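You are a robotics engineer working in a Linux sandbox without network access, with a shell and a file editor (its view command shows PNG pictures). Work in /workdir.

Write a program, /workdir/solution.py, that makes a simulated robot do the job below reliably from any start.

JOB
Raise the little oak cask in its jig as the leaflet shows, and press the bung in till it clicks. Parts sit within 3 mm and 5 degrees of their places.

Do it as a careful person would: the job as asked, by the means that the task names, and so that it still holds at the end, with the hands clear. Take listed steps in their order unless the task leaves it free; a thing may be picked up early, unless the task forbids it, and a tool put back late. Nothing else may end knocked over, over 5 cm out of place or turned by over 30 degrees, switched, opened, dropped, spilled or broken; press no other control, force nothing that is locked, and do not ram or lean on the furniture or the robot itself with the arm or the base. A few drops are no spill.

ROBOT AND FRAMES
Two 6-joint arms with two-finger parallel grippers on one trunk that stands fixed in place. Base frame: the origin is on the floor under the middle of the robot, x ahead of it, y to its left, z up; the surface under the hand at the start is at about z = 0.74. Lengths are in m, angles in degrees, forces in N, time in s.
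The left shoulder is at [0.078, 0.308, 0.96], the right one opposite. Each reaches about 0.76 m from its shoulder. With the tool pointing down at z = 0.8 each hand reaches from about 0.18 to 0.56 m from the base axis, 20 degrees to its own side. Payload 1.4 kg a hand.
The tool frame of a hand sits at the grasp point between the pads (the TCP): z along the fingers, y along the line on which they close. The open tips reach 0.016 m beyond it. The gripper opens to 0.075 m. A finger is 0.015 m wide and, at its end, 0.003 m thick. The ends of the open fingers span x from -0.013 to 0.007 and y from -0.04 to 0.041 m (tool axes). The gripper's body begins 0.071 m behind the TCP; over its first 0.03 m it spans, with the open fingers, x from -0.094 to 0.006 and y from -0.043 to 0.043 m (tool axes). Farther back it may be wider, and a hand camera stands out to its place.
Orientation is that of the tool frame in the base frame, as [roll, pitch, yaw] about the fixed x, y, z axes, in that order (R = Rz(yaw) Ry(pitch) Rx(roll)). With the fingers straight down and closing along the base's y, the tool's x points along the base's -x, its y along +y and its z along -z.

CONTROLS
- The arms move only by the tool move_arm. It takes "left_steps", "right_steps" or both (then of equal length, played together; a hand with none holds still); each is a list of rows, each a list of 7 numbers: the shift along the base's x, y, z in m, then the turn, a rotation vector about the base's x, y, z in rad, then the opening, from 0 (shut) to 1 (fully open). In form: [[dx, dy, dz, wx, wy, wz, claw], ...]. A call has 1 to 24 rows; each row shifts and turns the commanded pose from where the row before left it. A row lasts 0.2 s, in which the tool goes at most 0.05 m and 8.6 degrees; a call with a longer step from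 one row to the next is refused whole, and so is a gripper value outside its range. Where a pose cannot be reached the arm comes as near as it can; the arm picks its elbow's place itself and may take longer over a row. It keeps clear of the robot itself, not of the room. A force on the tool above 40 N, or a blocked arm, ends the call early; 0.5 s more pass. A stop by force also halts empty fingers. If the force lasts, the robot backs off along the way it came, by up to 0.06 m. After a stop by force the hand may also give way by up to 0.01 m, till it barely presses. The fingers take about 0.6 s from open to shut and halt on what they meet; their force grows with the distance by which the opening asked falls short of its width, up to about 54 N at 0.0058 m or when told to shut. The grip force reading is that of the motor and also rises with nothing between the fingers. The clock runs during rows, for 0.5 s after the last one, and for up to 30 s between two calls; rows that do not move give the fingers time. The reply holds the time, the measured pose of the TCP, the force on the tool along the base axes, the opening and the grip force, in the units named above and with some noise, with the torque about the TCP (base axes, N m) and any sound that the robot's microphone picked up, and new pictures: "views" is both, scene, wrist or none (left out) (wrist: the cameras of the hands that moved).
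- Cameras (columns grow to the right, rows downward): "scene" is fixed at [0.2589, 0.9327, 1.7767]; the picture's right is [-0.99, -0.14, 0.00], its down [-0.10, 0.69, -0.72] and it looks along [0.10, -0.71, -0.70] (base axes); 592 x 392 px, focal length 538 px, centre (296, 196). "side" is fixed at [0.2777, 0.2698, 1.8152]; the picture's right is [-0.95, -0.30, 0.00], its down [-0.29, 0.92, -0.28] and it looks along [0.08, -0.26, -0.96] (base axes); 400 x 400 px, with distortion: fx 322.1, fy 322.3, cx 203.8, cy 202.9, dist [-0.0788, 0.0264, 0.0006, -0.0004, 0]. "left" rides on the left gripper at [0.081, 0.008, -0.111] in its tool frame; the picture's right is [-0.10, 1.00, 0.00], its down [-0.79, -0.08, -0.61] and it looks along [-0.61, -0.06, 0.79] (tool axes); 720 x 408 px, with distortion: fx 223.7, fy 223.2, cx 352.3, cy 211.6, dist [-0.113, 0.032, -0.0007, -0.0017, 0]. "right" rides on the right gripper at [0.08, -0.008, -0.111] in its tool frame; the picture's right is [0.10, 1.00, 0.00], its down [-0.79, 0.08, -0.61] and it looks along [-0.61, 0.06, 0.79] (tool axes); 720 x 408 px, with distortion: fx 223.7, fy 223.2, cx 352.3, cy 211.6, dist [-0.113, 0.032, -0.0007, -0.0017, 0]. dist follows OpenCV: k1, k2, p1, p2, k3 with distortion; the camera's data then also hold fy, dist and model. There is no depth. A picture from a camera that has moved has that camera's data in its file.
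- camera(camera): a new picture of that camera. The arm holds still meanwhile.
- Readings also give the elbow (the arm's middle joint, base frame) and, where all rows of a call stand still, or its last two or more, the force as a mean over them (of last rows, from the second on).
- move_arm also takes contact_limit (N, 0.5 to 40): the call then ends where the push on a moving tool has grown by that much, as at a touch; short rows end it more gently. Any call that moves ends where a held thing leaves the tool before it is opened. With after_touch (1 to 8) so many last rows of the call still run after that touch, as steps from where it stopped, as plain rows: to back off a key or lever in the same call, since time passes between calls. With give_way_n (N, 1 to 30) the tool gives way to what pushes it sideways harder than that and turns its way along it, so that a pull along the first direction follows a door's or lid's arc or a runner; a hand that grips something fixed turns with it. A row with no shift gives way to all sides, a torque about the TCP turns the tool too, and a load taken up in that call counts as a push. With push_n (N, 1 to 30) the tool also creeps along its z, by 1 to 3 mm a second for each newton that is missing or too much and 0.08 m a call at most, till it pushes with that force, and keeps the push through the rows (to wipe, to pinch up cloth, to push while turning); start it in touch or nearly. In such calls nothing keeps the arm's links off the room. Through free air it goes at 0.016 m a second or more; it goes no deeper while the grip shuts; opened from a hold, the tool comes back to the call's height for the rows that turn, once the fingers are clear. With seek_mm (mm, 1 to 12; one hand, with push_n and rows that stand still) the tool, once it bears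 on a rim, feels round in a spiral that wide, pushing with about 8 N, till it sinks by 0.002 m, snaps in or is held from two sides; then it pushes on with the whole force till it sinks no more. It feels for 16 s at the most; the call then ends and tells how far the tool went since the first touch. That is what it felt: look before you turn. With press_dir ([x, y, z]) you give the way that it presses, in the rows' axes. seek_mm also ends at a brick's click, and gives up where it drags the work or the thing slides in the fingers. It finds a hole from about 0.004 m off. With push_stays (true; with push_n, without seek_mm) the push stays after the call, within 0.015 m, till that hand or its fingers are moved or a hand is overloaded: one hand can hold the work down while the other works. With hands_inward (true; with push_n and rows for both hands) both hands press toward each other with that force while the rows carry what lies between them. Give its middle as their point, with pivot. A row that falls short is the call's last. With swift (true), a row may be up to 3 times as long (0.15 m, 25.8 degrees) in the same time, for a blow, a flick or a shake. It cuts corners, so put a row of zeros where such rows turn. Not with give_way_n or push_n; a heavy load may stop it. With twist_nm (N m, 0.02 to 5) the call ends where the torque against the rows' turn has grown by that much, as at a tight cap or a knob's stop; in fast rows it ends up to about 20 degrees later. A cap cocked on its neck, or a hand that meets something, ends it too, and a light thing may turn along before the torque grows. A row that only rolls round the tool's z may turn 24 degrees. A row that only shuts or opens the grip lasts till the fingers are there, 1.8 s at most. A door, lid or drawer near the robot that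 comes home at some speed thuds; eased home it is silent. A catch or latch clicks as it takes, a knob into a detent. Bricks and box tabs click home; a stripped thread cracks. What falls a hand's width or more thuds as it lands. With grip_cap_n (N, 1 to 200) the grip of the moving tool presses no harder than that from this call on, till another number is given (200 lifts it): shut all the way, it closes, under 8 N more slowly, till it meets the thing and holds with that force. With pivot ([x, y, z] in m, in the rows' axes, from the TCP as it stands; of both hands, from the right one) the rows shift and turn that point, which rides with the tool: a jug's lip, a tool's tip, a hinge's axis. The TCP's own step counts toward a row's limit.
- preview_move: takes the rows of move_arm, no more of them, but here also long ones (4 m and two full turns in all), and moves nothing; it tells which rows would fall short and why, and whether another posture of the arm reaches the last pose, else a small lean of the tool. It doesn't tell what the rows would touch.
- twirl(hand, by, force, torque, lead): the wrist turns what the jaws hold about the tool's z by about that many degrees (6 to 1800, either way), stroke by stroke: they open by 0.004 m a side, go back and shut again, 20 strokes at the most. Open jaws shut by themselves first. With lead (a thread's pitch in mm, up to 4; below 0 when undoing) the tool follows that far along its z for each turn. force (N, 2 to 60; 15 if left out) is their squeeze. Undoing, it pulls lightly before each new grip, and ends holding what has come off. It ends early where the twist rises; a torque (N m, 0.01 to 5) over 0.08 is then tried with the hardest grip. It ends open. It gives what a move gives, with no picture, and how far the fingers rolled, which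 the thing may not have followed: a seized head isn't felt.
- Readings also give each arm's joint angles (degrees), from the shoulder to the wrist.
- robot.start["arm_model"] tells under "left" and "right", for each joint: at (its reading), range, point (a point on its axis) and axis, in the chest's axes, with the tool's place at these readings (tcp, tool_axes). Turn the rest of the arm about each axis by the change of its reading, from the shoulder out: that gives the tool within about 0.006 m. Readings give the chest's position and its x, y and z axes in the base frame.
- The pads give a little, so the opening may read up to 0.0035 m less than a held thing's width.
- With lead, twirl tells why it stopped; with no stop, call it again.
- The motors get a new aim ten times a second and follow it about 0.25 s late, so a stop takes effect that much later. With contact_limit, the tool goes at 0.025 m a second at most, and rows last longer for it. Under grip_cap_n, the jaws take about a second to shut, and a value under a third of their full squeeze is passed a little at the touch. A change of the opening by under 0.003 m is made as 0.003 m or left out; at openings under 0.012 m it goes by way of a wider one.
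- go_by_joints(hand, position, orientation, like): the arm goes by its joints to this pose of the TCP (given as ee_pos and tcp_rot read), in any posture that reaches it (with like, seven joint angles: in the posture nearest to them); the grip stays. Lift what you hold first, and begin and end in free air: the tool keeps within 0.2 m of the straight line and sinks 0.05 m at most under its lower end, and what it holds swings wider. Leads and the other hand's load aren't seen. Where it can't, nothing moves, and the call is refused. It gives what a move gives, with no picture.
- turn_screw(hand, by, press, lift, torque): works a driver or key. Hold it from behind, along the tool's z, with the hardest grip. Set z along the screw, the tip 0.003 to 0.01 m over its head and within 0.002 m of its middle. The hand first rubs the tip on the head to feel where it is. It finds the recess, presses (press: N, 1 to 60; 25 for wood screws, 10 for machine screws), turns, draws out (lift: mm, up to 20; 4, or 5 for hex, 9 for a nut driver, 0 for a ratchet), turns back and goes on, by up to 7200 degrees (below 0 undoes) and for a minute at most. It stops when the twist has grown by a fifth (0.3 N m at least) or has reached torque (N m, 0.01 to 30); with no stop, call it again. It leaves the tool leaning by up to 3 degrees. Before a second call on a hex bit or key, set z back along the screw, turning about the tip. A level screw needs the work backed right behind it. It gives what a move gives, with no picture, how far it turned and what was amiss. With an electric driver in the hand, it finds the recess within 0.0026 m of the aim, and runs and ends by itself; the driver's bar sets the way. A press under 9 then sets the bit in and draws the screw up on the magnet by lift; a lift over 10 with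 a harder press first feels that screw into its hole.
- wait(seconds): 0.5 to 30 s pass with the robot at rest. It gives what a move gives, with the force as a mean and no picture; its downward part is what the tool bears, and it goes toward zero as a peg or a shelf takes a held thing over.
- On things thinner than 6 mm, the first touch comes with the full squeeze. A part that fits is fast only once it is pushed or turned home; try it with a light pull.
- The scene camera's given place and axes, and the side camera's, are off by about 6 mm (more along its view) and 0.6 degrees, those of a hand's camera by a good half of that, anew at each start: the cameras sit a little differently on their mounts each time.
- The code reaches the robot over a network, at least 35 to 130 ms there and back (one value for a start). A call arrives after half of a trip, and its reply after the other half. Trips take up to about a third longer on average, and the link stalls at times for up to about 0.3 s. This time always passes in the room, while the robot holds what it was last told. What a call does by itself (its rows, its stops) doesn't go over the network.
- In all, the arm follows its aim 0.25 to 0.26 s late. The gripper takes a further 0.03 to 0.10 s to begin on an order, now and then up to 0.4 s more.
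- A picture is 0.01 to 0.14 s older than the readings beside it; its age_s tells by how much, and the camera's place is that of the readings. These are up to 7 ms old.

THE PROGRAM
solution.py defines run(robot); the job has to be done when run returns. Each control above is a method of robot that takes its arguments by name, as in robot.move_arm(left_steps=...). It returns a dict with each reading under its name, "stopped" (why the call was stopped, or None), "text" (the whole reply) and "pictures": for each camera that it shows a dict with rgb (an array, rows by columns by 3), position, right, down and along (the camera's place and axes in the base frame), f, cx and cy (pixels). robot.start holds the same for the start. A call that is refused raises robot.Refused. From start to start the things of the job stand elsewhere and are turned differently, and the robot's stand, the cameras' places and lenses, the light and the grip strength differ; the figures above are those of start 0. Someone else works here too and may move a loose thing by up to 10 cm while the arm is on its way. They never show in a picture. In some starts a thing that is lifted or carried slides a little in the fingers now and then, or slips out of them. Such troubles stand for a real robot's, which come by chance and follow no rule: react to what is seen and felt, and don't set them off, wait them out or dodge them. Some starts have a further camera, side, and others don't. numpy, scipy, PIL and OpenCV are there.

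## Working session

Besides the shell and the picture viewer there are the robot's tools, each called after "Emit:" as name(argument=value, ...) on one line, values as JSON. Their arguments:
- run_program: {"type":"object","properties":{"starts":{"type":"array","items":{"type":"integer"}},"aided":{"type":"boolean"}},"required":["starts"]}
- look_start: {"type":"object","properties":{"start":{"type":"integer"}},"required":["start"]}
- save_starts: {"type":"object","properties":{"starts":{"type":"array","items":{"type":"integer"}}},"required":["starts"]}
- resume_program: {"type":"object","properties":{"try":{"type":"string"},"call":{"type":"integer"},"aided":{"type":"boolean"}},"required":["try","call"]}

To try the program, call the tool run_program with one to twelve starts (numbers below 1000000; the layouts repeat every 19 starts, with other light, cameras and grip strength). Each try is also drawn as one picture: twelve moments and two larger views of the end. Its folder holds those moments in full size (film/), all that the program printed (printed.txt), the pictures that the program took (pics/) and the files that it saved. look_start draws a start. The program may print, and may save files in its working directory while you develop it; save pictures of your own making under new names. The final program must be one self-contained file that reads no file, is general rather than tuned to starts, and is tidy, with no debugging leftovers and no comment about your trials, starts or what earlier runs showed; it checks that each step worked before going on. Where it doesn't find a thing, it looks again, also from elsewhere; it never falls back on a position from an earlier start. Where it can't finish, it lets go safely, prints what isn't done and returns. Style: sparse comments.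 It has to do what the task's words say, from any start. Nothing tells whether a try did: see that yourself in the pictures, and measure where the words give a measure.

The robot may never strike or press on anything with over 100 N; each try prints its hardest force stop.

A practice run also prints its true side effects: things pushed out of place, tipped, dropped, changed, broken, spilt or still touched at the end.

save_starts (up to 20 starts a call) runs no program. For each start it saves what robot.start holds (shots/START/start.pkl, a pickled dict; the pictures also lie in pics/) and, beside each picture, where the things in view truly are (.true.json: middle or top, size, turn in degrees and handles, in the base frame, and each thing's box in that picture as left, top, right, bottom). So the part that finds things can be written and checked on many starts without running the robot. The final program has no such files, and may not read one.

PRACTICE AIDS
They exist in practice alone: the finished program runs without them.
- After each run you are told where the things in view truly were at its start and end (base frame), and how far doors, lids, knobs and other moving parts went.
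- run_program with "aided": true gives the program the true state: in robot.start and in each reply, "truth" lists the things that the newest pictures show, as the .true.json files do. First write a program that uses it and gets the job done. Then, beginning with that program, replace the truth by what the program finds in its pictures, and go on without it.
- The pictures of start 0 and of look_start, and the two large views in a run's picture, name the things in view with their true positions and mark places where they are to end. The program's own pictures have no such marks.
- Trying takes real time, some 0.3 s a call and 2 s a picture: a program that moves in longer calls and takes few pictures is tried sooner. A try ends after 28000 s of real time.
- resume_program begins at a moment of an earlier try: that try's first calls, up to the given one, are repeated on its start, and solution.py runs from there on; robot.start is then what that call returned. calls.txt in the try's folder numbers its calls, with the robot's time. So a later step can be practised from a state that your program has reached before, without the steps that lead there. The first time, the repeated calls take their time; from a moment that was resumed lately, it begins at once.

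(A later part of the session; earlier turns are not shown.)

Emit:
run_program(starts=[112,113,114,115,116,117,118,119,120,121,122,123])

```text
start 112: the program ran to its end; ended at 1365 s after 812 calls; force stops 0; side effects: none; picture: runs/042_start112/film.png
truly, at the start (base frame, m): small hoop middle [0.415, 0.154, 0.748], turned -79.0 degrees; large hoop middle [0.38, -0.252, 0.747], turned -83.0 degrees; large hoop middle [0.405, 0.315, 0.747], turned -106.0 degrees; small hoop middle [0.404, -0.429, 0.748], turned -98.0 degrees; cask bottom middle [0.373, 0.03, 0.757], turned -89.0 degrees; oak stave middle [0.508, 0.092, 0.818], turned -90.0 degrees; oak stave middle [0.508, 0.148, 0.818], turned -90.0 degrees; oak stave middle [0.508, 0.204, 0.818], turned -90.0 degrees; oak stave middle [0.508, 0.26, 0.818], turned -90.0 degrees; oak stave middle [0.508, 0.316, 0.818], turned -90.0 degrees; oak stave middle [0.508, -0.192, 0.818], turned -90.0 degrees; oak stave middle [0.508, -0.248, 0.818], turned -90.0 degrees; oak stave middle [0.508, -0.304, 0.818], turned -90.0 degrees; oak stave middle [0.508, -0.36, 0.818], turned -90.0 degrees; cask head middle [0.423, -0.107, 0.754], turned -81.0 degrees; bung middle [0.554, -0.337, 0.754], turned -82.0 degrees
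truly, at the end (base frame, m): small hoop middle [0.541, -0.05, 0.764], turned -140.0 degrees; large hoop middle [0.541, -0.05, 0.853], turned -58.0 degrees; large hoop middle [0.541, -0.05, 0.799], turned -156.0 degrees; small hoop middle [0.541, -0.05, 0.888], turned -46.0 degrees; cask bottom middle [0.542, -0.05, 0.769], turned -92.0 degrees; oak stave middle [0.49, -0.05, 0.826], turned -91.0 degrees; oak stave middle [0.534, -0.1, 0.826], turned -8.0 degrees; oak stave middle [0.503, -0.083, 0.826], turned -50.0 degrees; oak stave middle [0.567, -0.006, 0.826], turned 150.0 degrees; oak stave middle [0.589, -0.032, 0.826], turned 110.0 degrees; oak stave middle [0.533, 0.0, 0.826], turned -170.0 degrees; oak stave middle [0.503, -0.016, 0.826], turned -131.0 degrees; oak stave middle [0.568, -0.093, 0.826], turned 32.0 degrees; oak stave middle [0.59, -0.067, 0.826], turned 71.0 degrees; cask head middle [0.543, -0.05, 0.903], turned -83.0 degrees; bung middle [0.543, -0.05, 0.917], turned -52.0 degrees
The cask is raised, and the bung is home.

start 113: the program ran to its end; ended at 1309 s after 800 calls; force stops 0; side effects: none; picture: runs/042_start113/film.png
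truly, at the start (base frame, m): small hoop middle [0.399, 0.152, 0.748], turned -85.0 degrees; large hoop middle [0.407, -0.263, 0.747], turned -91.0 degrees; large hoop middle [0.399, 0.323, 0.747], turned -72.0 degrees; small hoop middle [0.406, -0.418, 0.748], turned -65.0 degrees; cask bottom middle [0.431, 0.005, 0.757], turned -78.0 degrees; oak stave middle [0.508, 0.092, 0.818], turned -90.0 degrees; oak stave middle [0.508, 0.148, 0.818], turned -90.0 degrees; oak stave middle [0.508, 0.204, 0.818], turned -90.0 degrees; oak stave middle [0.508, 0.26, 0.818], turned -90.0 degrees; oak stave middle [0.508, 0.316, 0.818], turned -90.0 degrees; oak stave middle [0.508, -0.192, 0.818], turned -90.0 degrees; oak stave middle [0.508, -0.248, 0.818], turned -90.0 degrees; oak stave middle [0.508, -0.304, 0.818], turned -90.0 degrees; oak stave middle [0.508, -0.36, 0.818], turned -90.0 degrees; cask head middle [0.378, -0.119, 0.754], turned -85.0 degrees; bung middle [0.551, -0.473, 0.754], turned -130.0 degrees
truly, at the end (base frame, m): small hoop middle [0.541, -0.05, 0.764], turned -73.0 degrees; large hoop middle [0.541, -0.05, 0.853], turned -63.0 degrees; large hoop middle [0.541, -0.05, 0.799], turned -132.0 degrees; small hoop middle [0.541, -0.05, 0.888], turned -20.0 degrees; cask bottom middle [0.541, -0.051, 0.769], turned -91.0 degrees; oak stave middle [0.503, -0.083, 0.826], turned -48.0 degrees; oak stave middle [0.533, -0.1, 0.826], turned -8.0 degrees; oak stave middle [0.49, -0.048, 0.826], turned -92.0 degrees; oak stave middle [0.567, -0.006, 0.826], turned 149.0 degrees; oak stave middle [0.589, -0.032, 0.826], turned 110.0 degrees; oak stave middle [0.533, 0.0, 0.826], turned -171.0 degrees; oak stave middle [0.503, -0.016, 0.826],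 turned -132.0 degrees; oak stave middle [0.567, -0.093, 0.826], turned 31.0 degrees; oak stave middle [0.589, -0.067, 0.826], turned 70.0 degrees; cask head middle [0.542, -0.049, 0.903], turned -95.0 degrees; bung middle [0.542, -0.049, 0.917], turned -89.0 degrees
The cask is raised, and the bung is home.

start 114: the program ran to its end; ended at 1364 s after 807 calls; force stops 0; side effects: none; picture: runs/042_start114/film.png
truly, at the start (base frame, m): small hoop middle [0.384, 0.156, 0.748], turned -76.0 degrees; large hoop middle [0.415, -0.259, 0.747], turned -96.0 degrees; large hoop middle [0.423, 0.306, 0.747], turned -89.0 degrees; small hoop middle [0.386, -0.436, 0.748], turned -91.0 degrees; cask bottom middle [0.376, 0.026, 0.757], turned -98.0 degrees; oak stave middle [0.508, 0.092, 0.818], turned -90.0 degrees; oak stave middle [0.508, 0.148, 0.818], turned -90.0 degrees; oak stave middle [0.508, 0.204, 0.818], turned -90.0 degrees; oak stave middle [0.508, 0.26, 0.818], turned -90.0 degrees; oak stave middle [0.508, 0.316, 0.818], turned -90.0 degrees; oak stave middle [0.508, -0.192, 0.818], turned -90.0 degrees; oak stave middle [0.508, -0.248, 0.818], turned -90.0 degrees; oak stave middle [0.508, -0.304, 0.818], turned -90.0 degrees; oak stave middle [0.508, -0.36, 0.818], turned -90.0 degrees; cask head middle [0.413, -0.118, 0.754], turned -84.0 degrees; bung middle [0.482, -0.475, 0.754], turned -58.0 degrees
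truly, at the end (base frame, m): small hoop middle [0.541, -0.05, 0.764], turned -65.0 degrees; large hoop middle [0.541, -0.05, 0.853], turned -75.0 degrees; large hoop middle [0.541, -0.05, 0.799], turned -149.0 degrees; small hoop middle [0.541, -0.05, 0.888], turned -41.0 degrees; cask bottom middle [0.541, -0.051, 0.769], turned -92.0 degrees; oak stave middle [0.567, -0.006, 0.826], turned 150.0 degrees; oak stave middle [0.49, -0.048, 0.826], turned -91.0 degrees; oak stave middle [0.533, -0.1, 0.826], turned -10.0 degrees; oak stave middle [0.502, -0.082, 0.826], turned -51.0 degrees; oak stave middle [0.589, -0.032, 0.826], turned 110.0 degrees; oak stave middle [0.533, 0.001, 0.826], turned -170.0 degrees; oak stave middle [0.503, -0.016, 0.826], turned -131.0 degrees; oak stave middle [0.568, -0.093, 0.826], turned 31.0 degrees; oak stave middle [0.589, -0.066, 0.826], turned 71.0 degrees; cask head middle [0.543, -0.049, 0.903], turned -82.0 degrees; bung middle [0.543, -0.049, 0.917], turned -8.0 degrees
Setback with the foot hoop: something is in the way.
Setback with the head: stopped in row 9 (right hand): the held thing left the tool; the commanded pose is now the measured one.
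The cask is raised, and the bung is home.

start 115: the program ran to its end; ended at 1387 s after 877 calls; force stops 0; side effects: none; picture: runs/042_start115/film.png
truly, at the start (base frame, m): small hoop middle [0.401, 0.142, 0.748], turned -89.0 degrees; large hoop middle [0.409, -0.262, 0.747], turned -91.0 degrees; large hoop middle [0.391, 0.283, 0.747], turned -88.0 degrees; small hoop middle [0.412, -0.411, 0.748], turned -88.0 degrees; cask bottom middle [0.419, 0.017, 0.757], turned -98.0 degrees; oak stave middle [0.508, 0.092, 0.818], turned -90.0 degrees; oak stave middle [0.508, 0.148, 0.818], turned -90.0 degrees; oak stave middle [0.508, 0.204, 0.818], turned -90.0 degrees; oak stave middle [0.508, 0.26, 0.818], turned -90.0 degrees; oak stave middle [0.508, 0.316, 0.818], turned -90.0 degrees; oak stave middle [0.508, -0.192, 0.818], turned -90.0 degrees; oak stave middle [0.508, -0.248, 0.818], turned -90.0 degrees; oak stave middle [0.508, -0.304, 0.818], turned -90.0 degrees; oak stave middle [0.508, -0.36, 0.818], turned -90.0 degrees; cask head middle [0.377, -0.11, 0.754], turned -78.0 degrees; bung middle [0.509, -0.461, 0.754], turned -101.0 degrees
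truly, at the end (base frame, m): small hoop middle [0.541, -0.05, 0.764], turned -79.0 degrees; large hoop middle [0.542, -0.05, 0.853], turned -72.0 degrees; large hoop middle [0.541, -0.05, 0.799], turned -142.0 degrees; small hoop middle [0.542, -0.05, 0.888], turned -40.0 degrees; cask bottom middle [0.542, -0.05, 0.769], turned -90.0 degrees; oak stave middle [0.49, -0.048, 0.826], turned -92.0 degrees; oak stave middle [0.534, -0.1, 0.826], turned -9.0 degrees; oak stave middle [0.503, -0.083, 0.826], turned -49.0 degrees; oak stave middle [0.568, -0.006, 0.826], turned 150.0 degrees; oak stave middle [0.59, -0.032, 0.826], turned 110.0 degrees; oak stave middle [0.503, -0.016, 0.826], turned -131.0 degrees; oak stave middle [0.534, 0.001, 0.826], turned -171.0 degrees; oak stave middle [0.568, -0.094, 0.826], turned 31.0 degrees; oak stave middle [0.59, -0.067, 0.826], turned 70.0 degrees; cask head middle [0.542, -0.051, 0.903], turned -83.0 degrees; bung middle [0.542, -0.051, 0.917], turned -50.0 degrees
Setback with the stave at 260 degrees: the stave does not go into the groove.
The cask is raised, and the bung is home.

start 116: the program ran to its end; ended at 1272 s after 789 calls; force stops 0; side effects: none; picture: runs/042_start116/film.png
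truly, at the start (base frame, m): small hoop middle [0.39, 0.142, 0.748], turned -85.0 degrees; large hoop middle [0.413, -0.252, 0.747], turned -96.0 degrees; large hoop middle [0.384, 0.313, 0.747], turned -79.0 degrees; small hoop middle [0.378, -0.415, 0.748], turned -97.0 degrees; cask bottom middle [0.378, 0.025, 0.757], turned -89.0 degrees; oak stave middle [0.508, 0.092, 0.818], turned -90.0 degrees; oak stave middle [0.508, 0.148, 0.818], turned -90.0 degrees; oak stave middle [0.508, 0.204, 0.818], turned -90.0 degrees; oak stave middle [0.508, 0.26, 0.818], turned -90.0 degrees; oak stave middle [0.508, 0.316, 0.818], turned -90.0 degrees; oak stave middle [0.508, -0.192, 0.818], turned -90.0 degrees; oak stave middle [0.508, -0.248, 0.818], turned -90.0 degrees; oak stave middle [0.508, -0.304, 0.818], turned -90.0 degrees; oak stave middle [0.508, -0.36, 0.818], turned -90.0 degrees; cask head middle [0.399, -0.112, 0.754], turned -85.0 degrees; bung middle [0.487, -0.412, 0.754], turned -103.0 degrees
truly, at the end (base frame, m): small hoop middle [0.54, -0.05, 0.764], turned -71.0 degrees; large hoop middle [0.541, -0.05, 0.853], turned -91.0 degrees; large hoop middle [0.541, -0.052, 0.797], turned -135.0 degrees; small hoop middle [0.542, -0.05, 0.888], turned -46.0 degrees; cask bottom middle [0.541, -0.051, 0.769], turned -87.0 degrees; oak stave middle [0.566, -0.007, 0.826], turned 151.0 degrees; oak stave middle [0.491, -0.051, 0.826], turned -90.0 degrees; oak stave middle [0.534, -0.1, 0.826], turned -9.0 degrees; oak stave middle [0.503, -0.084, 0.826], turned -50.0 degrees; oak stave middle [0.589, -0.033, 0.826], turned 111.0 degrees; oak stave middle [0.532, -0.001, 0.826], turned -169.0 degrees; oak stave middle [0.502, -0.019, 0.826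], turned -130.0 degrees; oak stave middle [0.567, -0.093, 0.826], turned 31.0 degrees; oak stave middle [0.589, -0.067, 0.826], turned 71.0 degrees; cask head middle [0.542, -0.05, 0.903], turned -83.0 degrees; bung middle [0.542, -0.05, 0.917], turned -112.0 degrees
The cask is raised, and the bung is home.

start 117: the program ran to its end; ended at 1345 s after 834 calls; force stops 0; side effects: none; picture: runs/042_start117/film.png
truly, at the start (base frame, m): small hoop middle [0.41, 0.145, 0.748], turned -92.0 degrees; large hoop middle [0.382, -0.25, 0.747], turned -89.0 degrees; large hoop middle [0.421, 0.335, 0.747], turned -93.0 degrees; small hoop middle [0.382, -0.393, 0.748], turned -103.0 degrees; cask bottom middle [0.402, 0.03, 0.757], turned -89.0 degrees; oak stave middle [0.508, 0.092, 0.818], turned -90.0 degrees; oak stave middle [0.508, 0.148, 0.818], turned -90.0 degrees; oak stave middle [0.508, 0.204, 0.818], turned -90.0 degrees; oak stave middle [0.508, 0.26, 0.818], turned -90.0 degrees; oak stave middle [0.508, 0.316, 0.818], turned -90.0 degrees; oak stave middle [0.508, -0.192, 0.818], turned -90.0 degrees; oak stave middle [0.508, -0.248, 0.818], turned -90.0 degrees; oak stave middle [0.508, -0.304, 0.818], turned -90.0 degrees; oak stave middle [0.508, -0.36, 0.818], turned -90.0 degrees; cask head middle [0.401, -0.101, 0.754], turned -94.0 degrees; bung middle [0.591, -0.471, 0.754], turned -57.0 degrees
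truly, at the end (base frame, m): small hoop middle [0.541, -0.049, 0.764], turned -80.0 degrees; large hoop middle [0.541, -0.05, 0.853], turned -73.0 degrees; large hoop middle [0.541, -0.05, 0.799], turned -155.0 degrees; small hoop middle [0.542, -0.05, 0.888], turned -60.0 degrees; cask bottom middle [0.542, -0.05, 0.769], turned -89.0 degrees; oak stave middle [0.491, -0.049, 0.826], turned -90.0 degrees; oak stave middle [0.503, -0.082, 0.826], turned -50.0 degrees; oak stave middle [0.535, -0.099, 0.826], turned -7.0 degrees; oak stave middle [0.566, -0.005, 0.826], turned 151.0 degrees; oak stave middle [0.589, -0.031, 0.826], turned 112.0 degrees; oak stave middle [0.532, 0.001, 0.826], turned -170.0 degrees; oak stave middle [0.502, -0.016, 0.826], turned -130.0 degrees; oak stave middle [0.569, -0.092, 0.826], turned 32.0 degrees; oak stave middle [0.59, -0.065, 0.826], turned 72.0 degrees; cask head middle [0.541, -0.049, 0.903], turned -97.0 degrees; bung middle [0.54, -0.049, 0.917], turned -14.0 degrees
The cask is raised, and the bung is home.

start 118: the program ran to its end; ended at 1406 s after 845 calls; force stops 0; side effects: none; picture: runs/042_start118/film.png
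truly, at the start (base frame, m): small hoop middle [0.392, 0.148, 0.748], turned -85.0 degrees; large hoop middle [0.413, -0.262, 0.747], turned -89.0 degrees; large hoop middle [0.402, 0.294, 0.747], turned -80.0 degrees; small hoop middle [0.423, -0.421, 0.748], turned -93.0 degrees; cask bottom middle [0.399, 0.022, 0.757], turned -91.0 degrees; oak stave middle [0.508, 0.092, 0.818], turned -90.0 degrees; oak stave middle [0.508, 0.148, 0.818], turned -90.0 degrees; oak stave middle [0.508, 0.204, 0.818], turned -90.0 degrees; oak stave middle [0.508, 0.26, 0.818], turned -90.0 degrees; oak stave middle [0.508, 0.316, 0.818], turned -90.0 degrees; oak stave middle [0.508, -0.192, 0.818], turned -90.0 degrees; oak stave middle [0.508, -0.248, 0.818], turned -90.0 degrees; oak stave middle [0.508, -0.304, 0.818], turned -90.0 degrees; oak stave middle [0.508, -0.36, 0.818], turned -90.0 degrees; cask head middle [0.376, -0.107, 0.754], turned -85.0 degrees; bung middle [0.631, -0.431, 0.754], turned -104.0 degrees
truly, at the end (base frame, m): small hoop middle [0.542, -0.05, 0.764], turned -73.0 degrees; large hoop middle [0.542, -0.05, 0.853], turned -63.0 degrees; large hoop middle [0.542, -0.05, 0.799], turned -136.0 degrees; small hoop middle [0.542, -0.05, 0.888], turned -42.0 degrees; cask bottom middle [0.542, -0.05, 0.769], turned -94.0 degrees; oak stave middle [0.567, -0.006, 0.826], turned 151.0 degrees; oak stave middle [0.491, -0.05, 0.826], turned -90.0 degrees; oak stave middle [0.535, -0.1, 0.826], turned -8.0 degrees; oak stave middle [0.504, -0.084, 0.826], turned -49.0 degrees; oak stave middle [0.589, -0.032, 0.826], turned 112.0 degrees; oak stave middle [0.503, -0.017, 0.826], turned -130.0 degrees; oak stave middle [0.533, 0.0, 0.826],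 turned -169.0 degrees; oak stave middle [0.569, -0.093, 0.826], turned 32.0 degrees; oak stave middle [0.59, -0.066, 0.826], turned 72.0 degrees; cask head middle [0.541, -0.05, 0.903], turned -88.0 degrees; bung middle [0.541, -0.05, 0.917], turned -66.0 degrees
Setback with the stave at 20 degrees: the stave does not go into the groove.
The cask is raised, and the bung is home.

start 119: the program ran to its end; ended at 1570 s after 954 calls; force stops 0; side effects: none; picture: runs/042_start119/film.png
truly, at the start (base frame, m): small hoop middle [0.415, 0.14, 0.748], turned -97.0 degrees; large hoop middle [0.408, -0.242, 0.747], turned -90.0 degrees; large hoop middle [0.381, 0.295, 0.747], turned -98.0 degrees; small hoop middle [0.376, -0.389, 0.748], turned -92.0 degrees; cask bottom middle [0.393, 0.021, 0.757], turned -87.0 degrees; oak stave middle [0.508, 0.092, 0.818], turned -90.0 degrees; oak stave middle [0.508, 0.148, 0.818], turned -90.0 degrees; oak stave middle [0.508, 0.204, 0.818], turned -90.0 degrees; oak stave middle [0.508, 0.26, 0.818], turned -90.0 degrees; oak stave middle [0.508, 0.316, 0.818], turned -90.0 degrees; oak stave middle [0.508, -0.192, 0.818], turned -90.0 degrees; oak stave middle [0.508, -0.248, 0.818], turned -90.0 degrees; oak stave middle [0.508, -0.304, 0.818], turned -90.0 degrees; oak stave middle [0.508, -0.36, 0.818], turned -90.0 degrees; cask head middle [0.369, -0.108, 0.754], turned -90.0 degrees; bung middle [0.481, -0.413, 0.754], turned -107.0 degrees
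truly, at the end (base frame, m): small hoop middle [0.541, -0.05, 0.764], turned -87.0 degrees; large hoop middle [0.541, -0.05, 0.853], turned -106.0 degrees; large hoop middle [0.54, -0.05, 0.799], turned -152.0 degrees; small hoop middle [0.541, -0.05, 0.888], turned -32.0 degrees; cask bottom middle [0.541, -0.05, 0.769], turned -92.0 degrees; oak stave middle [0.567, -0.006, 0.826], turned 149.0 degrees; oak stave middle [0.49, -0.049, 0.826], turned -92.0 degrees; oak stave middle [0.531, -0.1, 0.826], turned -10.0 degrees; oak stave middle [0.501, -0.081, 0.826], turned -52.0 degrees; oak stave middle [0.589, -0.033, 0.826], turned 109.0 degrees; oak stave middle [0.533, 0.001, 0.826], turned -171.0 degrees; oak stave middle [0.503, -0.016, 0.826], turned -132.0 degrees; oak stave middle [0.566, -0.094, 0.826], turned 30.0 degrees; oak stave middle [0.589, -0.067, 0.826], turned 70.0 degrees; cask head middle [0.542, -0.048, 0.903], turned -67.0 degrees; bung middle [0.542, -0.048, 0.917], turned -96.0 degrees
Setback with the chest hoop: stopped in row 6 (right hand): the held thing left the tool; the commanded pose is now the measured one.
Setback with the chest hoop: the fingers do not get to their place.
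Setback with the chest hoop: the fingers do not get to their place.
Setback with the chest hoop: the fingers do not get to their place.
Setback with the chest hoop: the fingers do not get to their place.
Setback with the chest hoop: the fingers do not get to their place.
The cask is raised, and the bung is home.

start 120: the program ran to its end; ended at 2228 s after 1282 calls; force stops 0; side effects: none; picture: runs/042_start120/film.png
truly, at the start (base frame, m): small hoop middle [0.418, 0.153, 0.748], turned -95.0 degrees; large hoop middle [0.416, -0.256, 0.747], turned -92.0 degrees; large hoop middle [0.418, 0.288, 0.747], turned -90.0 degrees; small hoop middle [0.396, -0.433, 0.748], turned -111.0 degrees; cask bottom middle [0.399, 0.025, 0.757], turned -95.0 degrees; oak stave middle [0.508, 0.092, 0.818], turned -90.0 degrees; oak stave middle [0.508, 0.148, 0.818], turned -90.0 degrees; oak stave middle [0.508, 0.204, 0.818], turned -90.0 degrees; oak stave middle [0.508, 0.26, 0.818], turned -90.0 degrees; oak stave middle [0.508, 0.316, 0.818], turned -90.0 degrees; oak stave middle [0.508, -0.192, 0.818], turned -90.0 degrees; oak stave middle [0.508, -0.248, 0.818], turned -90.0 degrees; oak stave middle [0.508, -0.304, 0.818], turned -90.0 degrees; oak stave middle [0.508, -0.36, 0.818], turned -90.0 degrees; cask head middle [0.38, -0.107, 0.754], turned -85.0 degrees; bung middle [0.507, -0.443, 0.754], turned -112.0 degrees
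truly, at the end (base frame, m): small hoop middle [0.541, -0.049, 0.764], turned -93.0 degrees; large hoop middle [0.541, -0.05, 0.853], turned -88.0 degrees; large hoop middle [0.54, -0.05, 0.799], turned -151.0 degrees; small hoop middle [0.541, -0.05, 0.888], turned -62.0 degrees; cask bottom middle [0.542, -0.05, 0.769], turned -88.0 degrees; oak stave middle [0.566, -0.005, 0.826], turned 150.0 degrees; oak stave middle [0.508, -0.045, 0.827], turned -83.0 degrees; oak stave middle [0.534, -0.1, 0.826], turned -9.0 degrees; oak stave middle [0.504, -0.084, 0.826], turned -49.0 degrees; oak stave middle [0.589, -0.032, 0.826], turned 111.0 degrees; oak stave middle [0.532, 0.0, 0.826], turned -170.0 degrees; oak stave middle [0.532, -0.036, 0.824], turned -111.0 degrees; oak stave middle [0.568, -0.093, 0.826], turned 31.0 degrees; oak stave middle [0.589, -0.066, 0.826], turned 72.0 degrees; cask head middle [0.542, -0.049, 0.903], turned -82.0 degrees; bung middle [0.542, -0.049, 0.917], turned -71.0 degrees
Setback with the stave at 260 degrees: the stave does not go into the groove.
Setback with the stave at 180 degrees: a neighbour has been pushed in.
Setback with the stave at 180 degrees: a neighbour has been pushed in.
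Setback with the stave at 180 degrees: a neighbour has been pushed in.
Setback with the stave at 180 degrees: a neighbour has been pushed in.
Setback with the stave at 180 degrees: a neighbour has been pushed in.
Setback with the stave at 180 degrees: a neighbour has been pushed in.
Setback with the stave at 180 degrees: a neighbour has been pushed in.
Setback with the stave at 180 degrees: something is in the way.
Setback with the stave at 180 degrees: something is in the way.
Setback with the stave at 180 degrees: stopped in row 1 (left hand): the held thing left the tool; the commanded pose is now the measured one.
Setback with the head: something is in the way.
Setback with the head: it does not sit as it should.
The cask is raised, and the bung is home.

start 121: the program ran to its end; ended at 1471 s after 913 calls; force stops 0; side effects: none; picture: runs/042_start121/film.png
truly, at the start (base frame, m): small hoop middle [0.416, 0.178, 0.748], turned -89.0 degrees; large hoop middle [0.373, -0.261, 0.747], turned -90.0 degrees; large hoop middle [0.395, 0.323, 0.747], turned -90.0 degrees; small hoop middle [0.385, -0.417, 0.748], turned -70.0 degrees; cask bottom middle [0.437, 0.06, 0.757], turned -94.0 degrees; oak stave middle [0.508, 0.092, 0.818], turned -90.0 degrees; oak stave middle [0.508, 0.148, 0.818], turned -90.0 degrees; oak stave middle [0.508, 0.204, 0.818], turned -90.0 degrees; oak stave middle [0.508, 0.26, 0.818], turned -90.0 degrees; oak stave middle [0.508, 0.316, 0.818], turned -90.0 degrees; oak stave middle [0.508, -0.192, 0.818], turned -90.0 degrees; oak stave middle [0.508, -0.248, 0.818], turned -90.0 degrees; oak stave middle [0.508, -0.304, 0.818], turned -90.0 degrees; oak stave middle [0.508, -0.36, 0.818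], turned -90.0 degrees; cask head middle [0.424, -0.12, 0.754], turned -90.0 degrees; bung middle [0.523, -0.454, 0.754], turned -72.0 degrees
truly, at the end (base frame, m): small hoop middle [0.542, -0.049, 0.764], turned -88.0 degrees; large hoop middle [0.541, -0.049, 0.853], turned -70.0 degrees; large hoop middle [0.541, -0.049, 0.799], turned -150.0 degrees; small hoop middle [0.541, -0.049, 0.888], turned -20.0 degrees; cask bottom middle [0.542, -0.05, 0.769], turned -87.0 degrees; oak stave middle [0.567, -0.005, 0.826], turned 150.0 degrees; oak stave middle [0.491, -0.047, 0.826], turned -92.0 degrees; oak stave middle [0.534, -0.1, 0.826], turned -10.0 degrees; oak stave middle [0.503, -0.082, 0.826], turned -49.0 degrees; oak stave middle [0.589, -0.032, 0.826], turned 110.0 degrees; oak stave middle [0.533, 0.001, 0.826], turned -171.0 degrees; oak stave middle [0.503, -0.015, 0.826], turned -131.0 degrees; oak stave middle [0.568, -0.093, 0.826], turned 31.0 degrees; oak stave middle [0.59, -0.066, 0.826], turned 70.0 degrees; cask head middle [0.542, -0.05, 0.903], turned -89.0 degrees; bung middle [0.542, -0.05, 0.917], turned -25.0 degrees
Setback with the stave at 260 degrees: stopped in row 8 (left hand): the held thing left the tool; the commanded pose is now the measured one.
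Setback with the head: it does not sit as it should.
The cask is raised, and the bung is home.

start 122: the program ran to its end; ended at 1363 s after 849 calls; force stops 0; side effects: none; picture: runs/042_start122/film.png
truly, at the start (base frame, m): small hoop middle [0.398, 0.167, 0.748], turned -97.0 degrees; large hoop middle [0.394, -0.239, 0.747], turned -94.0 degrees; large hoop middle [0.395, 0.339, 0.747], turned -96.0 degrees; small hoop middle [0.404, -0.379, 0.748], turned -89.0 degrees; cask bottom middle [0.436, 0.021, 0.757], turned -85.0 degrees; oak stave middle [0.508, 0.092, 0.818], turned -90.0 degrees; oak stave middle [0.508, 0.148, 0.818], turned -90.0 degrees; oak stave middle [0.508, 0.204, 0.818], turned -90.0 degrees; oak stave middle [0.508, 0.26, 0.818], turned -90.0 degrees; oak stave middle [0.508, 0.316, 0.818], turned -90.0 degrees; oak stave middle [0.508, -0.192, 0.818], turned -90.0 degrees; oak stave middle [0.508, -0.248, 0.818], turned -90.0 degrees; oak stave middle [0.508, -0.304, 0.818], turned -90.0 degrees; oak stave middle [0.508, -0.36, 0.818], turned -90.0 degrees; cask head middle [0.396, -0.101, 0.754], turned -82.0 degrees; bung middle [0.521, -0.479, 0.754], turned -76.0 degrees
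truly, at the end (base frame, m): small hoop middle [0.541, -0.049, 0.764], turned -157.0 degrees; large hoop middle [0.541, -0.05, 0.853], turned -83.0 degrees; large hoop middle [0.541, -0.049, 0.799], turned -160.0 degrees; small hoop middle [0.541, -0.049, 0.888], turned -48.0 degrees; cask bottom middle [0.542, -0.05, 0.769], turned -87.0 degrees; oak stave middle [0.567, -0.005, 0.826], turned 149.0 degrees; oak stave middle [0.491, -0.047, 0.826], turned -91.0 degrees; oak stave middle [0.534, -0.1, 0.826], turned -9.0 degrees; oak stave middle [0.503, -0.082, 0.826], turned -49.0 degrees; oak stave middle [0.589, -0.032, 0.826], turned 110.0 degrees; oak stave middle [0.533, 0.001, 0.826], turned -171.0 degrees; oak stave middle [0.503, -0.015, 0.826], turned -131.0 degrees; oak stave middle [0.568, -0.093, 0.826], turned 30.0 degrees; oak stave middle [0.589, -0.066, 0.826], turned 70.0 degrees; cask head middle [0.543, -0.049, 0.903], turned -81.0 degrees; bung middle [0.543, -0.049, 0.917], turned -22.0 degrees
Setback with the bottom: it has been moved.
Setback with the stave at 340 degrees: stopped in row 8 (right hand): the held thing left the tool; the commanded pose is now the measured one.
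The cask is raised, and the bung is home.

start 123: the program ran to its end; ended at 1346 s after 784 calls; force stops 0; side effects: none; picture: runs/042_start123/film.png
truly, at the start (base frame, m): small hoop middle [0.423, 0.141, 0.748], turned -84.0 degrees; large hoop middle [0.41, -0.257, 0.747], turned -89.0 degrees; large hoop middle [0.403, 0.316, 0.747], turned -108.0 degrees; small hoop middle [0.378, -0.44, 0.748], turned -85.0 degrees; cask bottom middle [0.373, 0.02, 0.757], turned -89.0 degrees; oak stave middle [0.508, 0.092, 0.818], turned -90.0 degrees; oak stave middle [0.508, 0.148, 0.818], turned -90.0 degrees; oak stave middle [0.508, 0.204, 0.818], turned -90.0 degrees; oak stave middle [0.508, 0.26, 0.818], turned -90.0 degrees; oak stave middle [0.508, 0.316, 0.818], turned -90.0 degrees; oak stave middle [0.508, -0.192, 0.818], turned -90.0 degrees; oak stave middle [0.508, -0.248, 0.818], turned -90.0 degrees; oak stave middle [0.508, -0.304, 0.818], turned -90.0 degrees; oak stave middle [0.508, -0.36, 0.818], turned -90.0 degrees; cask head middle [0.424, -0.121, 0.754], turned -90.0 degrees; bung middle [0.49, -0.464, 0.754], turned -100.0 degrees
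truly, at the end (base frame, m): small hoop middle [0.541, -0.05, 0.764], turned -133.0 degrees; large hoop middle [0.541, -0.05, 0.853], turned -62.0 degrees; large hoop middle [0.541, -0.05, 0.799], turned -168.0 degrees; small hoop middle [0.541, -0.05, 0.888], turned -33.0 degrees; cask bottom middle [0.542, -0.05, 0.769], turned -91.0 degrees; oak stave middle [0.567, -0.005, 0.826], turned 151.0 degrees; oak stave middle [0.49, -0.05, 0.826], turned -90.0 degrees; oak stave middle [0.535, -0.1, 0.826], turned -7.0 degrees; oak stave middle [0.504, -0.084, 0.826], turned -47.0 degrees; oak stave middle [0.589, -0.031, 0.826], turned 111.0 degrees; oak stave middle [0.533, 0.0, 0.826], turned -170.0 degrees; oak stave middle [0.503, -0.017, 0.826], turned -130.0 degrees; oak stave middle [0.568, -0.093, 0.826], turned 32.0 degrees; oak stave middle [0.59, -0.066, 0.826], turned 71.0 degrees; cask head middle [0.541, -0.049, 0.903], turned -89.0 degrees; bung middle [0.541, -0.049, 0.917], turned -50.0 degrees
Setback with the stave at 20 degrees: something is in the way.
Setback with the stave at 20 degrees: something is in the way.
Setback with the stave at 20 degrees: something is in the way.
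Setback with the top hoop: it has been moved.
The cask is raised, and the bung is home.
```

View /workdir/runs/042_start120/film.png

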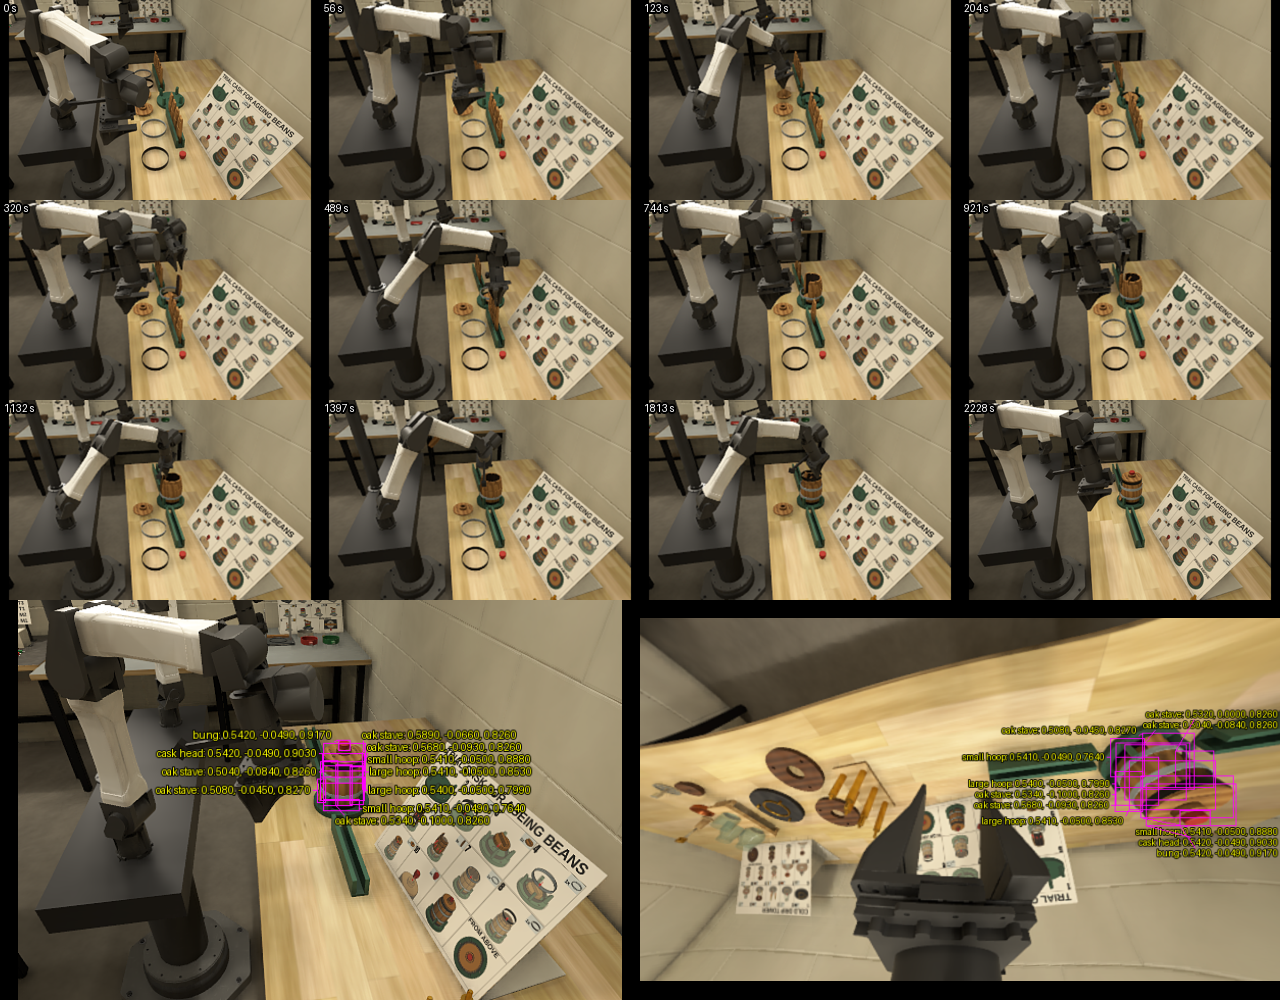

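```bash
cd /workdir; ls runs/042_start120 runs/042_start120/film; ls runs/042_start120/pics | wc -l; head -5 runs/042_start120/calls.txt; cat mont.py
```

```text
runs/042_start120:
calls.txt
film
film.png
pics
printed.txt
solution.py

runs/042_start120/film:
00_0s.png
01_56s.png
02_123s.png
03_204s.png
04_320s.png
05_489s.png
06_744s.png
07_921s.png
08_1132s.png
09_1397s.png
10_1813s.png
11_2228s.png
842
1 2.6 s move_arm
2 4.8 s move_arm
3 5.6 s move_arm
4 8.6 s move_arm
5 9.4 s move_arm
import sys,cv2,numpy as np
# mont.py out cols scale [crop x0,y0,x1,y1] files...
out,cols,sc=sys.argv[1],int(sys.argv[2]),float(sys.argv[3]);fs=sys.argv[4:];crop=None
rot=False
if fs[0]=='rot': rot=True;fs=fs[1:]
if ',' in fs[0]: crop=list(map(int,fs[0].split(',')));fs=fs[1:]
ims=[]
for f in fs:
    im=cv2.imread(f)
    if crop: im=im[crop[1]:crop[3],crop[0]:crop[2]]
    if rot: im=im[::-1,::-1]
    im=cv2.resize(im,None,fx=sc,fy=sc,interpolation=cv2.INTER_CUBIC if sc>1 else cv2.INTER_AREA)
    cv2.putText(im,f.split('/')[-1][:-4],(3,14),0,0.5,(0,255,255),1)
    ims.append(im)
h=max(i.shape[0] for i in ims);w=max(i.shape[1] for i in ims)
ims=[cv2.copyMakeBorder(i,0,h-i.shape[0],0,w-i.shape[1],0) for i in ims]
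while len(ims)%cols: ims.append(ims[0]*0)
cv2.imwrite(out,np.vstack([np.hstack(ims[k:k+cols]) for k in range(0,len(ims),cols)]))
```

```bash
cd /workdir && ls runs/042_start120/pics/*.png | sed 's/.*\///' | tr '\n' ' ' | cut -c1-6000; echo; awk 'NR%40==0' runs/042_start120/calls.txt | tr '\n' ';'
```

```text
000_left.png 000_right.png 000_scene.png 000_side.png 003_right.png 006_right.png 009_right.png 011_right.png 014_right.png 017_right.png 020_left.png 022_left.png 025_left.png 027_left.png 030_left.png 032_left.png 038_right.png 041_right.png 043_right.png 046_right.png 052_right.png 056_right.png 058_right.png 061_right.png 063_right.png 064_right.png 070_right.png 074_right.png 079_right.png 082_right.png 084_right.png 087_right.png 090_right.png 092_right.png 098_right.png 1000_right.png 1003_right.png 1008_right.png 1012_right.png 1013_right.png 1014_right.png 1016_right.png 1022_right.png 1024_right.png 1025_right.png 1029_right.png 102_right.png 1033_right.png 1034_right.png 1040_right.png 1041_right.png 1043_right.png 1044_right.png 1045_right.png 1046_right.png 1047_right.png 1052_right.png 1058_right.png 105_right.png 1062_right.png 1065_right.png 1067_right.png 1069_right.png 1074_right.png 1078_right.png 1079_right.png 107_right.png 1080_right.png 1083_right.png 1085_right.png 108_right.png 1090_right.png 1091_right.png 1099_right.png 1104_right.png 1105_right.png 1113_right.png 1117_right.png 1118_right.png 111_right.png 1126_right.png 1134_right.png 1135_right.png 1143_right.png 1147_right.png 1149_right.png 1151_right.png 1154_right.png 1159_right.png 1162_right.png 1164_right.png 116_right.png 1172_right.png 1180_right.png 1184_right.png 1186_right.png 1192_right.png 1196_right.png 1197_right.png 1205_right.png 1209_right.png 120_left.png 1211_right.png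 1217_left.png 1219_left.png 1225_left.png 1229_left.png 122_left.png 1232_left.png 1234_left.png 1240_left.png 1242_left.png 1246_left.png 1249_left.png 1251_left.png 1255_left.png 125_left.png 1261_left.png 1265_left.png 1268_right.png 1270_right.png 1272_right.png 1277_right.png 1281_right.png 1283_right.png 1289_right.png 1290_right.png 1296_right.png 1300_right.png 1303_right.png 1305_right.png 1307_right.png 130_left.png 1312_right.png 1316_right.png 1317_right.png 1320_right.png 1321_right.png 1328_right.png 1332_right.png 1338_right.png 1347_right.png 1351_right.png 135_left.png 137_left.png 140_left.png 144_left.png 145_left.png 154_left.png 162_left.png 167_left.png 171_left.png 173_left.png 175_left.png 179_left.png 185_left.png 190_left.png 192_left.png 199_left.png 201_left.png 202_left.png 205_left.png 206_left.png 208_left.png 212_left.png 217_right.png 219_right.png 222_right.png 228_right.png 230_right.png 236_right.png 240_right.png 242_right.png 251_right.png 254_right.png 256_right.png 257_right.png 259_right.png 260_right.png 266_right.png 270_right.png 272_right.png 274_right.png 276_right.png 282_right.png 286_right.png 289_right.png 296_right.png 298_right.png 299_right.png 304_right.png 305_right.png 308_right.png 313_right.png 316_right.png 318_right.png 320_right.png 326_right.png 330_right.png 332_right.png 337_right.png 340_right.png 341_right.png 344_right.png 345_right.png 350_right.png 354_right.png 358_left.png 360_left.png 362_left.png 364_left.png 369_left.png 374_left.png 376_left.png 382_left.png 383_left.png 391_left.png 392_left.png 401_left.png 404_left.png 406_left.png 414_left.png 420_left.png 422_left.png 424_left.png 426_left.png 427_left.png 430_left.png 434_left.png 438_right.png 440_right.png 443_right.png 448_right.png 452_right.png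 454_right.png 458_right.png 460_right.png 461_right.png 467_right.png 468_right.png 472_right.png 476_right.png 479_left.png 481_left.png 483_left.png 485_left.png 491_left.png 495_left.png 497_left.png 503_left.png 505_left.png 510_left.png 511_left.png 513_left.png 514_left.png 520_left.png 524_left.png 527_right.png 529_right.png 531_right.png 536_right.png 540_right.png 542_right.png 544_right.png 545_right.png 548_right.png 549_right.png 557_right.png 561_right.png 565_left.png 567_left.png 570_left.png 575_left.png 578_left.png 579_left.png 581_left.png 583_left.png 585_left.png 593_left.png 601_left.png 604_left.png 606_left.png 608_left.png 610_left.png 614_right.png 617_right.png 619_right.png 627_right.png 632_right.png 636_left.png 637_left.png 639_left.png 641_left.png 643_left.png 645_left.png 647_left.png 649_left.png 651_left.png 653_left.png 655_left.png 660_right.png 663_right.png 665_right.png 667_right.png 671_right.png 675_left.png 676_left.png 678_left.png 681_left.png 683_left.png 685_left.png 687_left.png 689_left.png 691_left.png 693_left.png 695_left.png 699_right.png 702_right.png 704_right.png 708_right.png 710_right.png 715_right.png 719_left.png 720_left.png 722_left.png 724_left.png 726_left.png 728_left.png 730_left.png 734_left.png 737_left.png 740_left.png 745_right.png 748_right.png 750_right.png 752_right.png 756_right.png 760_right.png 764_left.png 765_left.png 769_left.png 771_left.png 773_left.png 775_left.png 777_left.png 780_left.png 782_left.png 785_left.png 789_right.png 792_right.png 794_right.png 796_right.png 798_right.png 802_right.png 806_left.png 807_left.png 814_left.png 820_left.png 822_left.png 825_left.png 827_left.png 829_left.png 831_left.png 833_left.png 837_right.png 840_right.png 842_right.png 846_right.png 848_right.png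 853_right.png 857_left.png 858_left.png 863_left.png 866_left.png 868_left.png 871_left.png 873_left.png 875_left.png 877_left.png 879_left.png 883_right.png 886_right.png 888_right.png 891_right.png 893_right.png 897_right.png 901_left.png 902_left.png 904_left.png 906_left.png 908_left.png 911_left.png 917_right.png 920_right.png 922_right.png 925_right.png 928_right.png 932_right.png 936_left.png 937_left.png 941_left.png 943_left.png 945_left.png 947_left.png 949_left.png 951_left.png 955_left.png 957_left.png 959_left.png 961_left.png 964_left.png 966_left.png 968_left.png 977_left.png 979_left.png 982_left.png 989_left.png 991_left.png 993_left.png 996_right.png 998_right.png 

40 82.9 s move_arm;80 151.7 s move_arm;120 222.3 s move_arm;160 297.2 s move_arm;200 356.1 s move_arm;240 415.7 s move_arm;280 483.9 s move_arm;320 554.6 s move_arm;360 618.0 s move_arm;400 678.1 s move_arm;440 746.3 s move_arm;480 812.9 s move_arm;520 878.4 s move_arm;560 946.3 s move_arm;600 1018.0 s move_arm;640 1105.3 s move_arm;680 1180.3 s move_arm;720 1260.8 s move_arm;760 1341.1 s move_arm;800 1421.9 s move_arm;840 1505.8 s move_arm;880 1588.3 s move_arm;920 1648.1 s move_arm;960 1726.0 s move_arm;1000 1785.3 s move_arm;1040 1845.8 s move_arm;1080 1897.4 s move_arm;1120 1968.3 s move_arm;1160 2033.0 s move_arm;1200 2103.8 s move_arm;1240 2165.4 s move_arm;1280 2222.2 s move_arm;
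```

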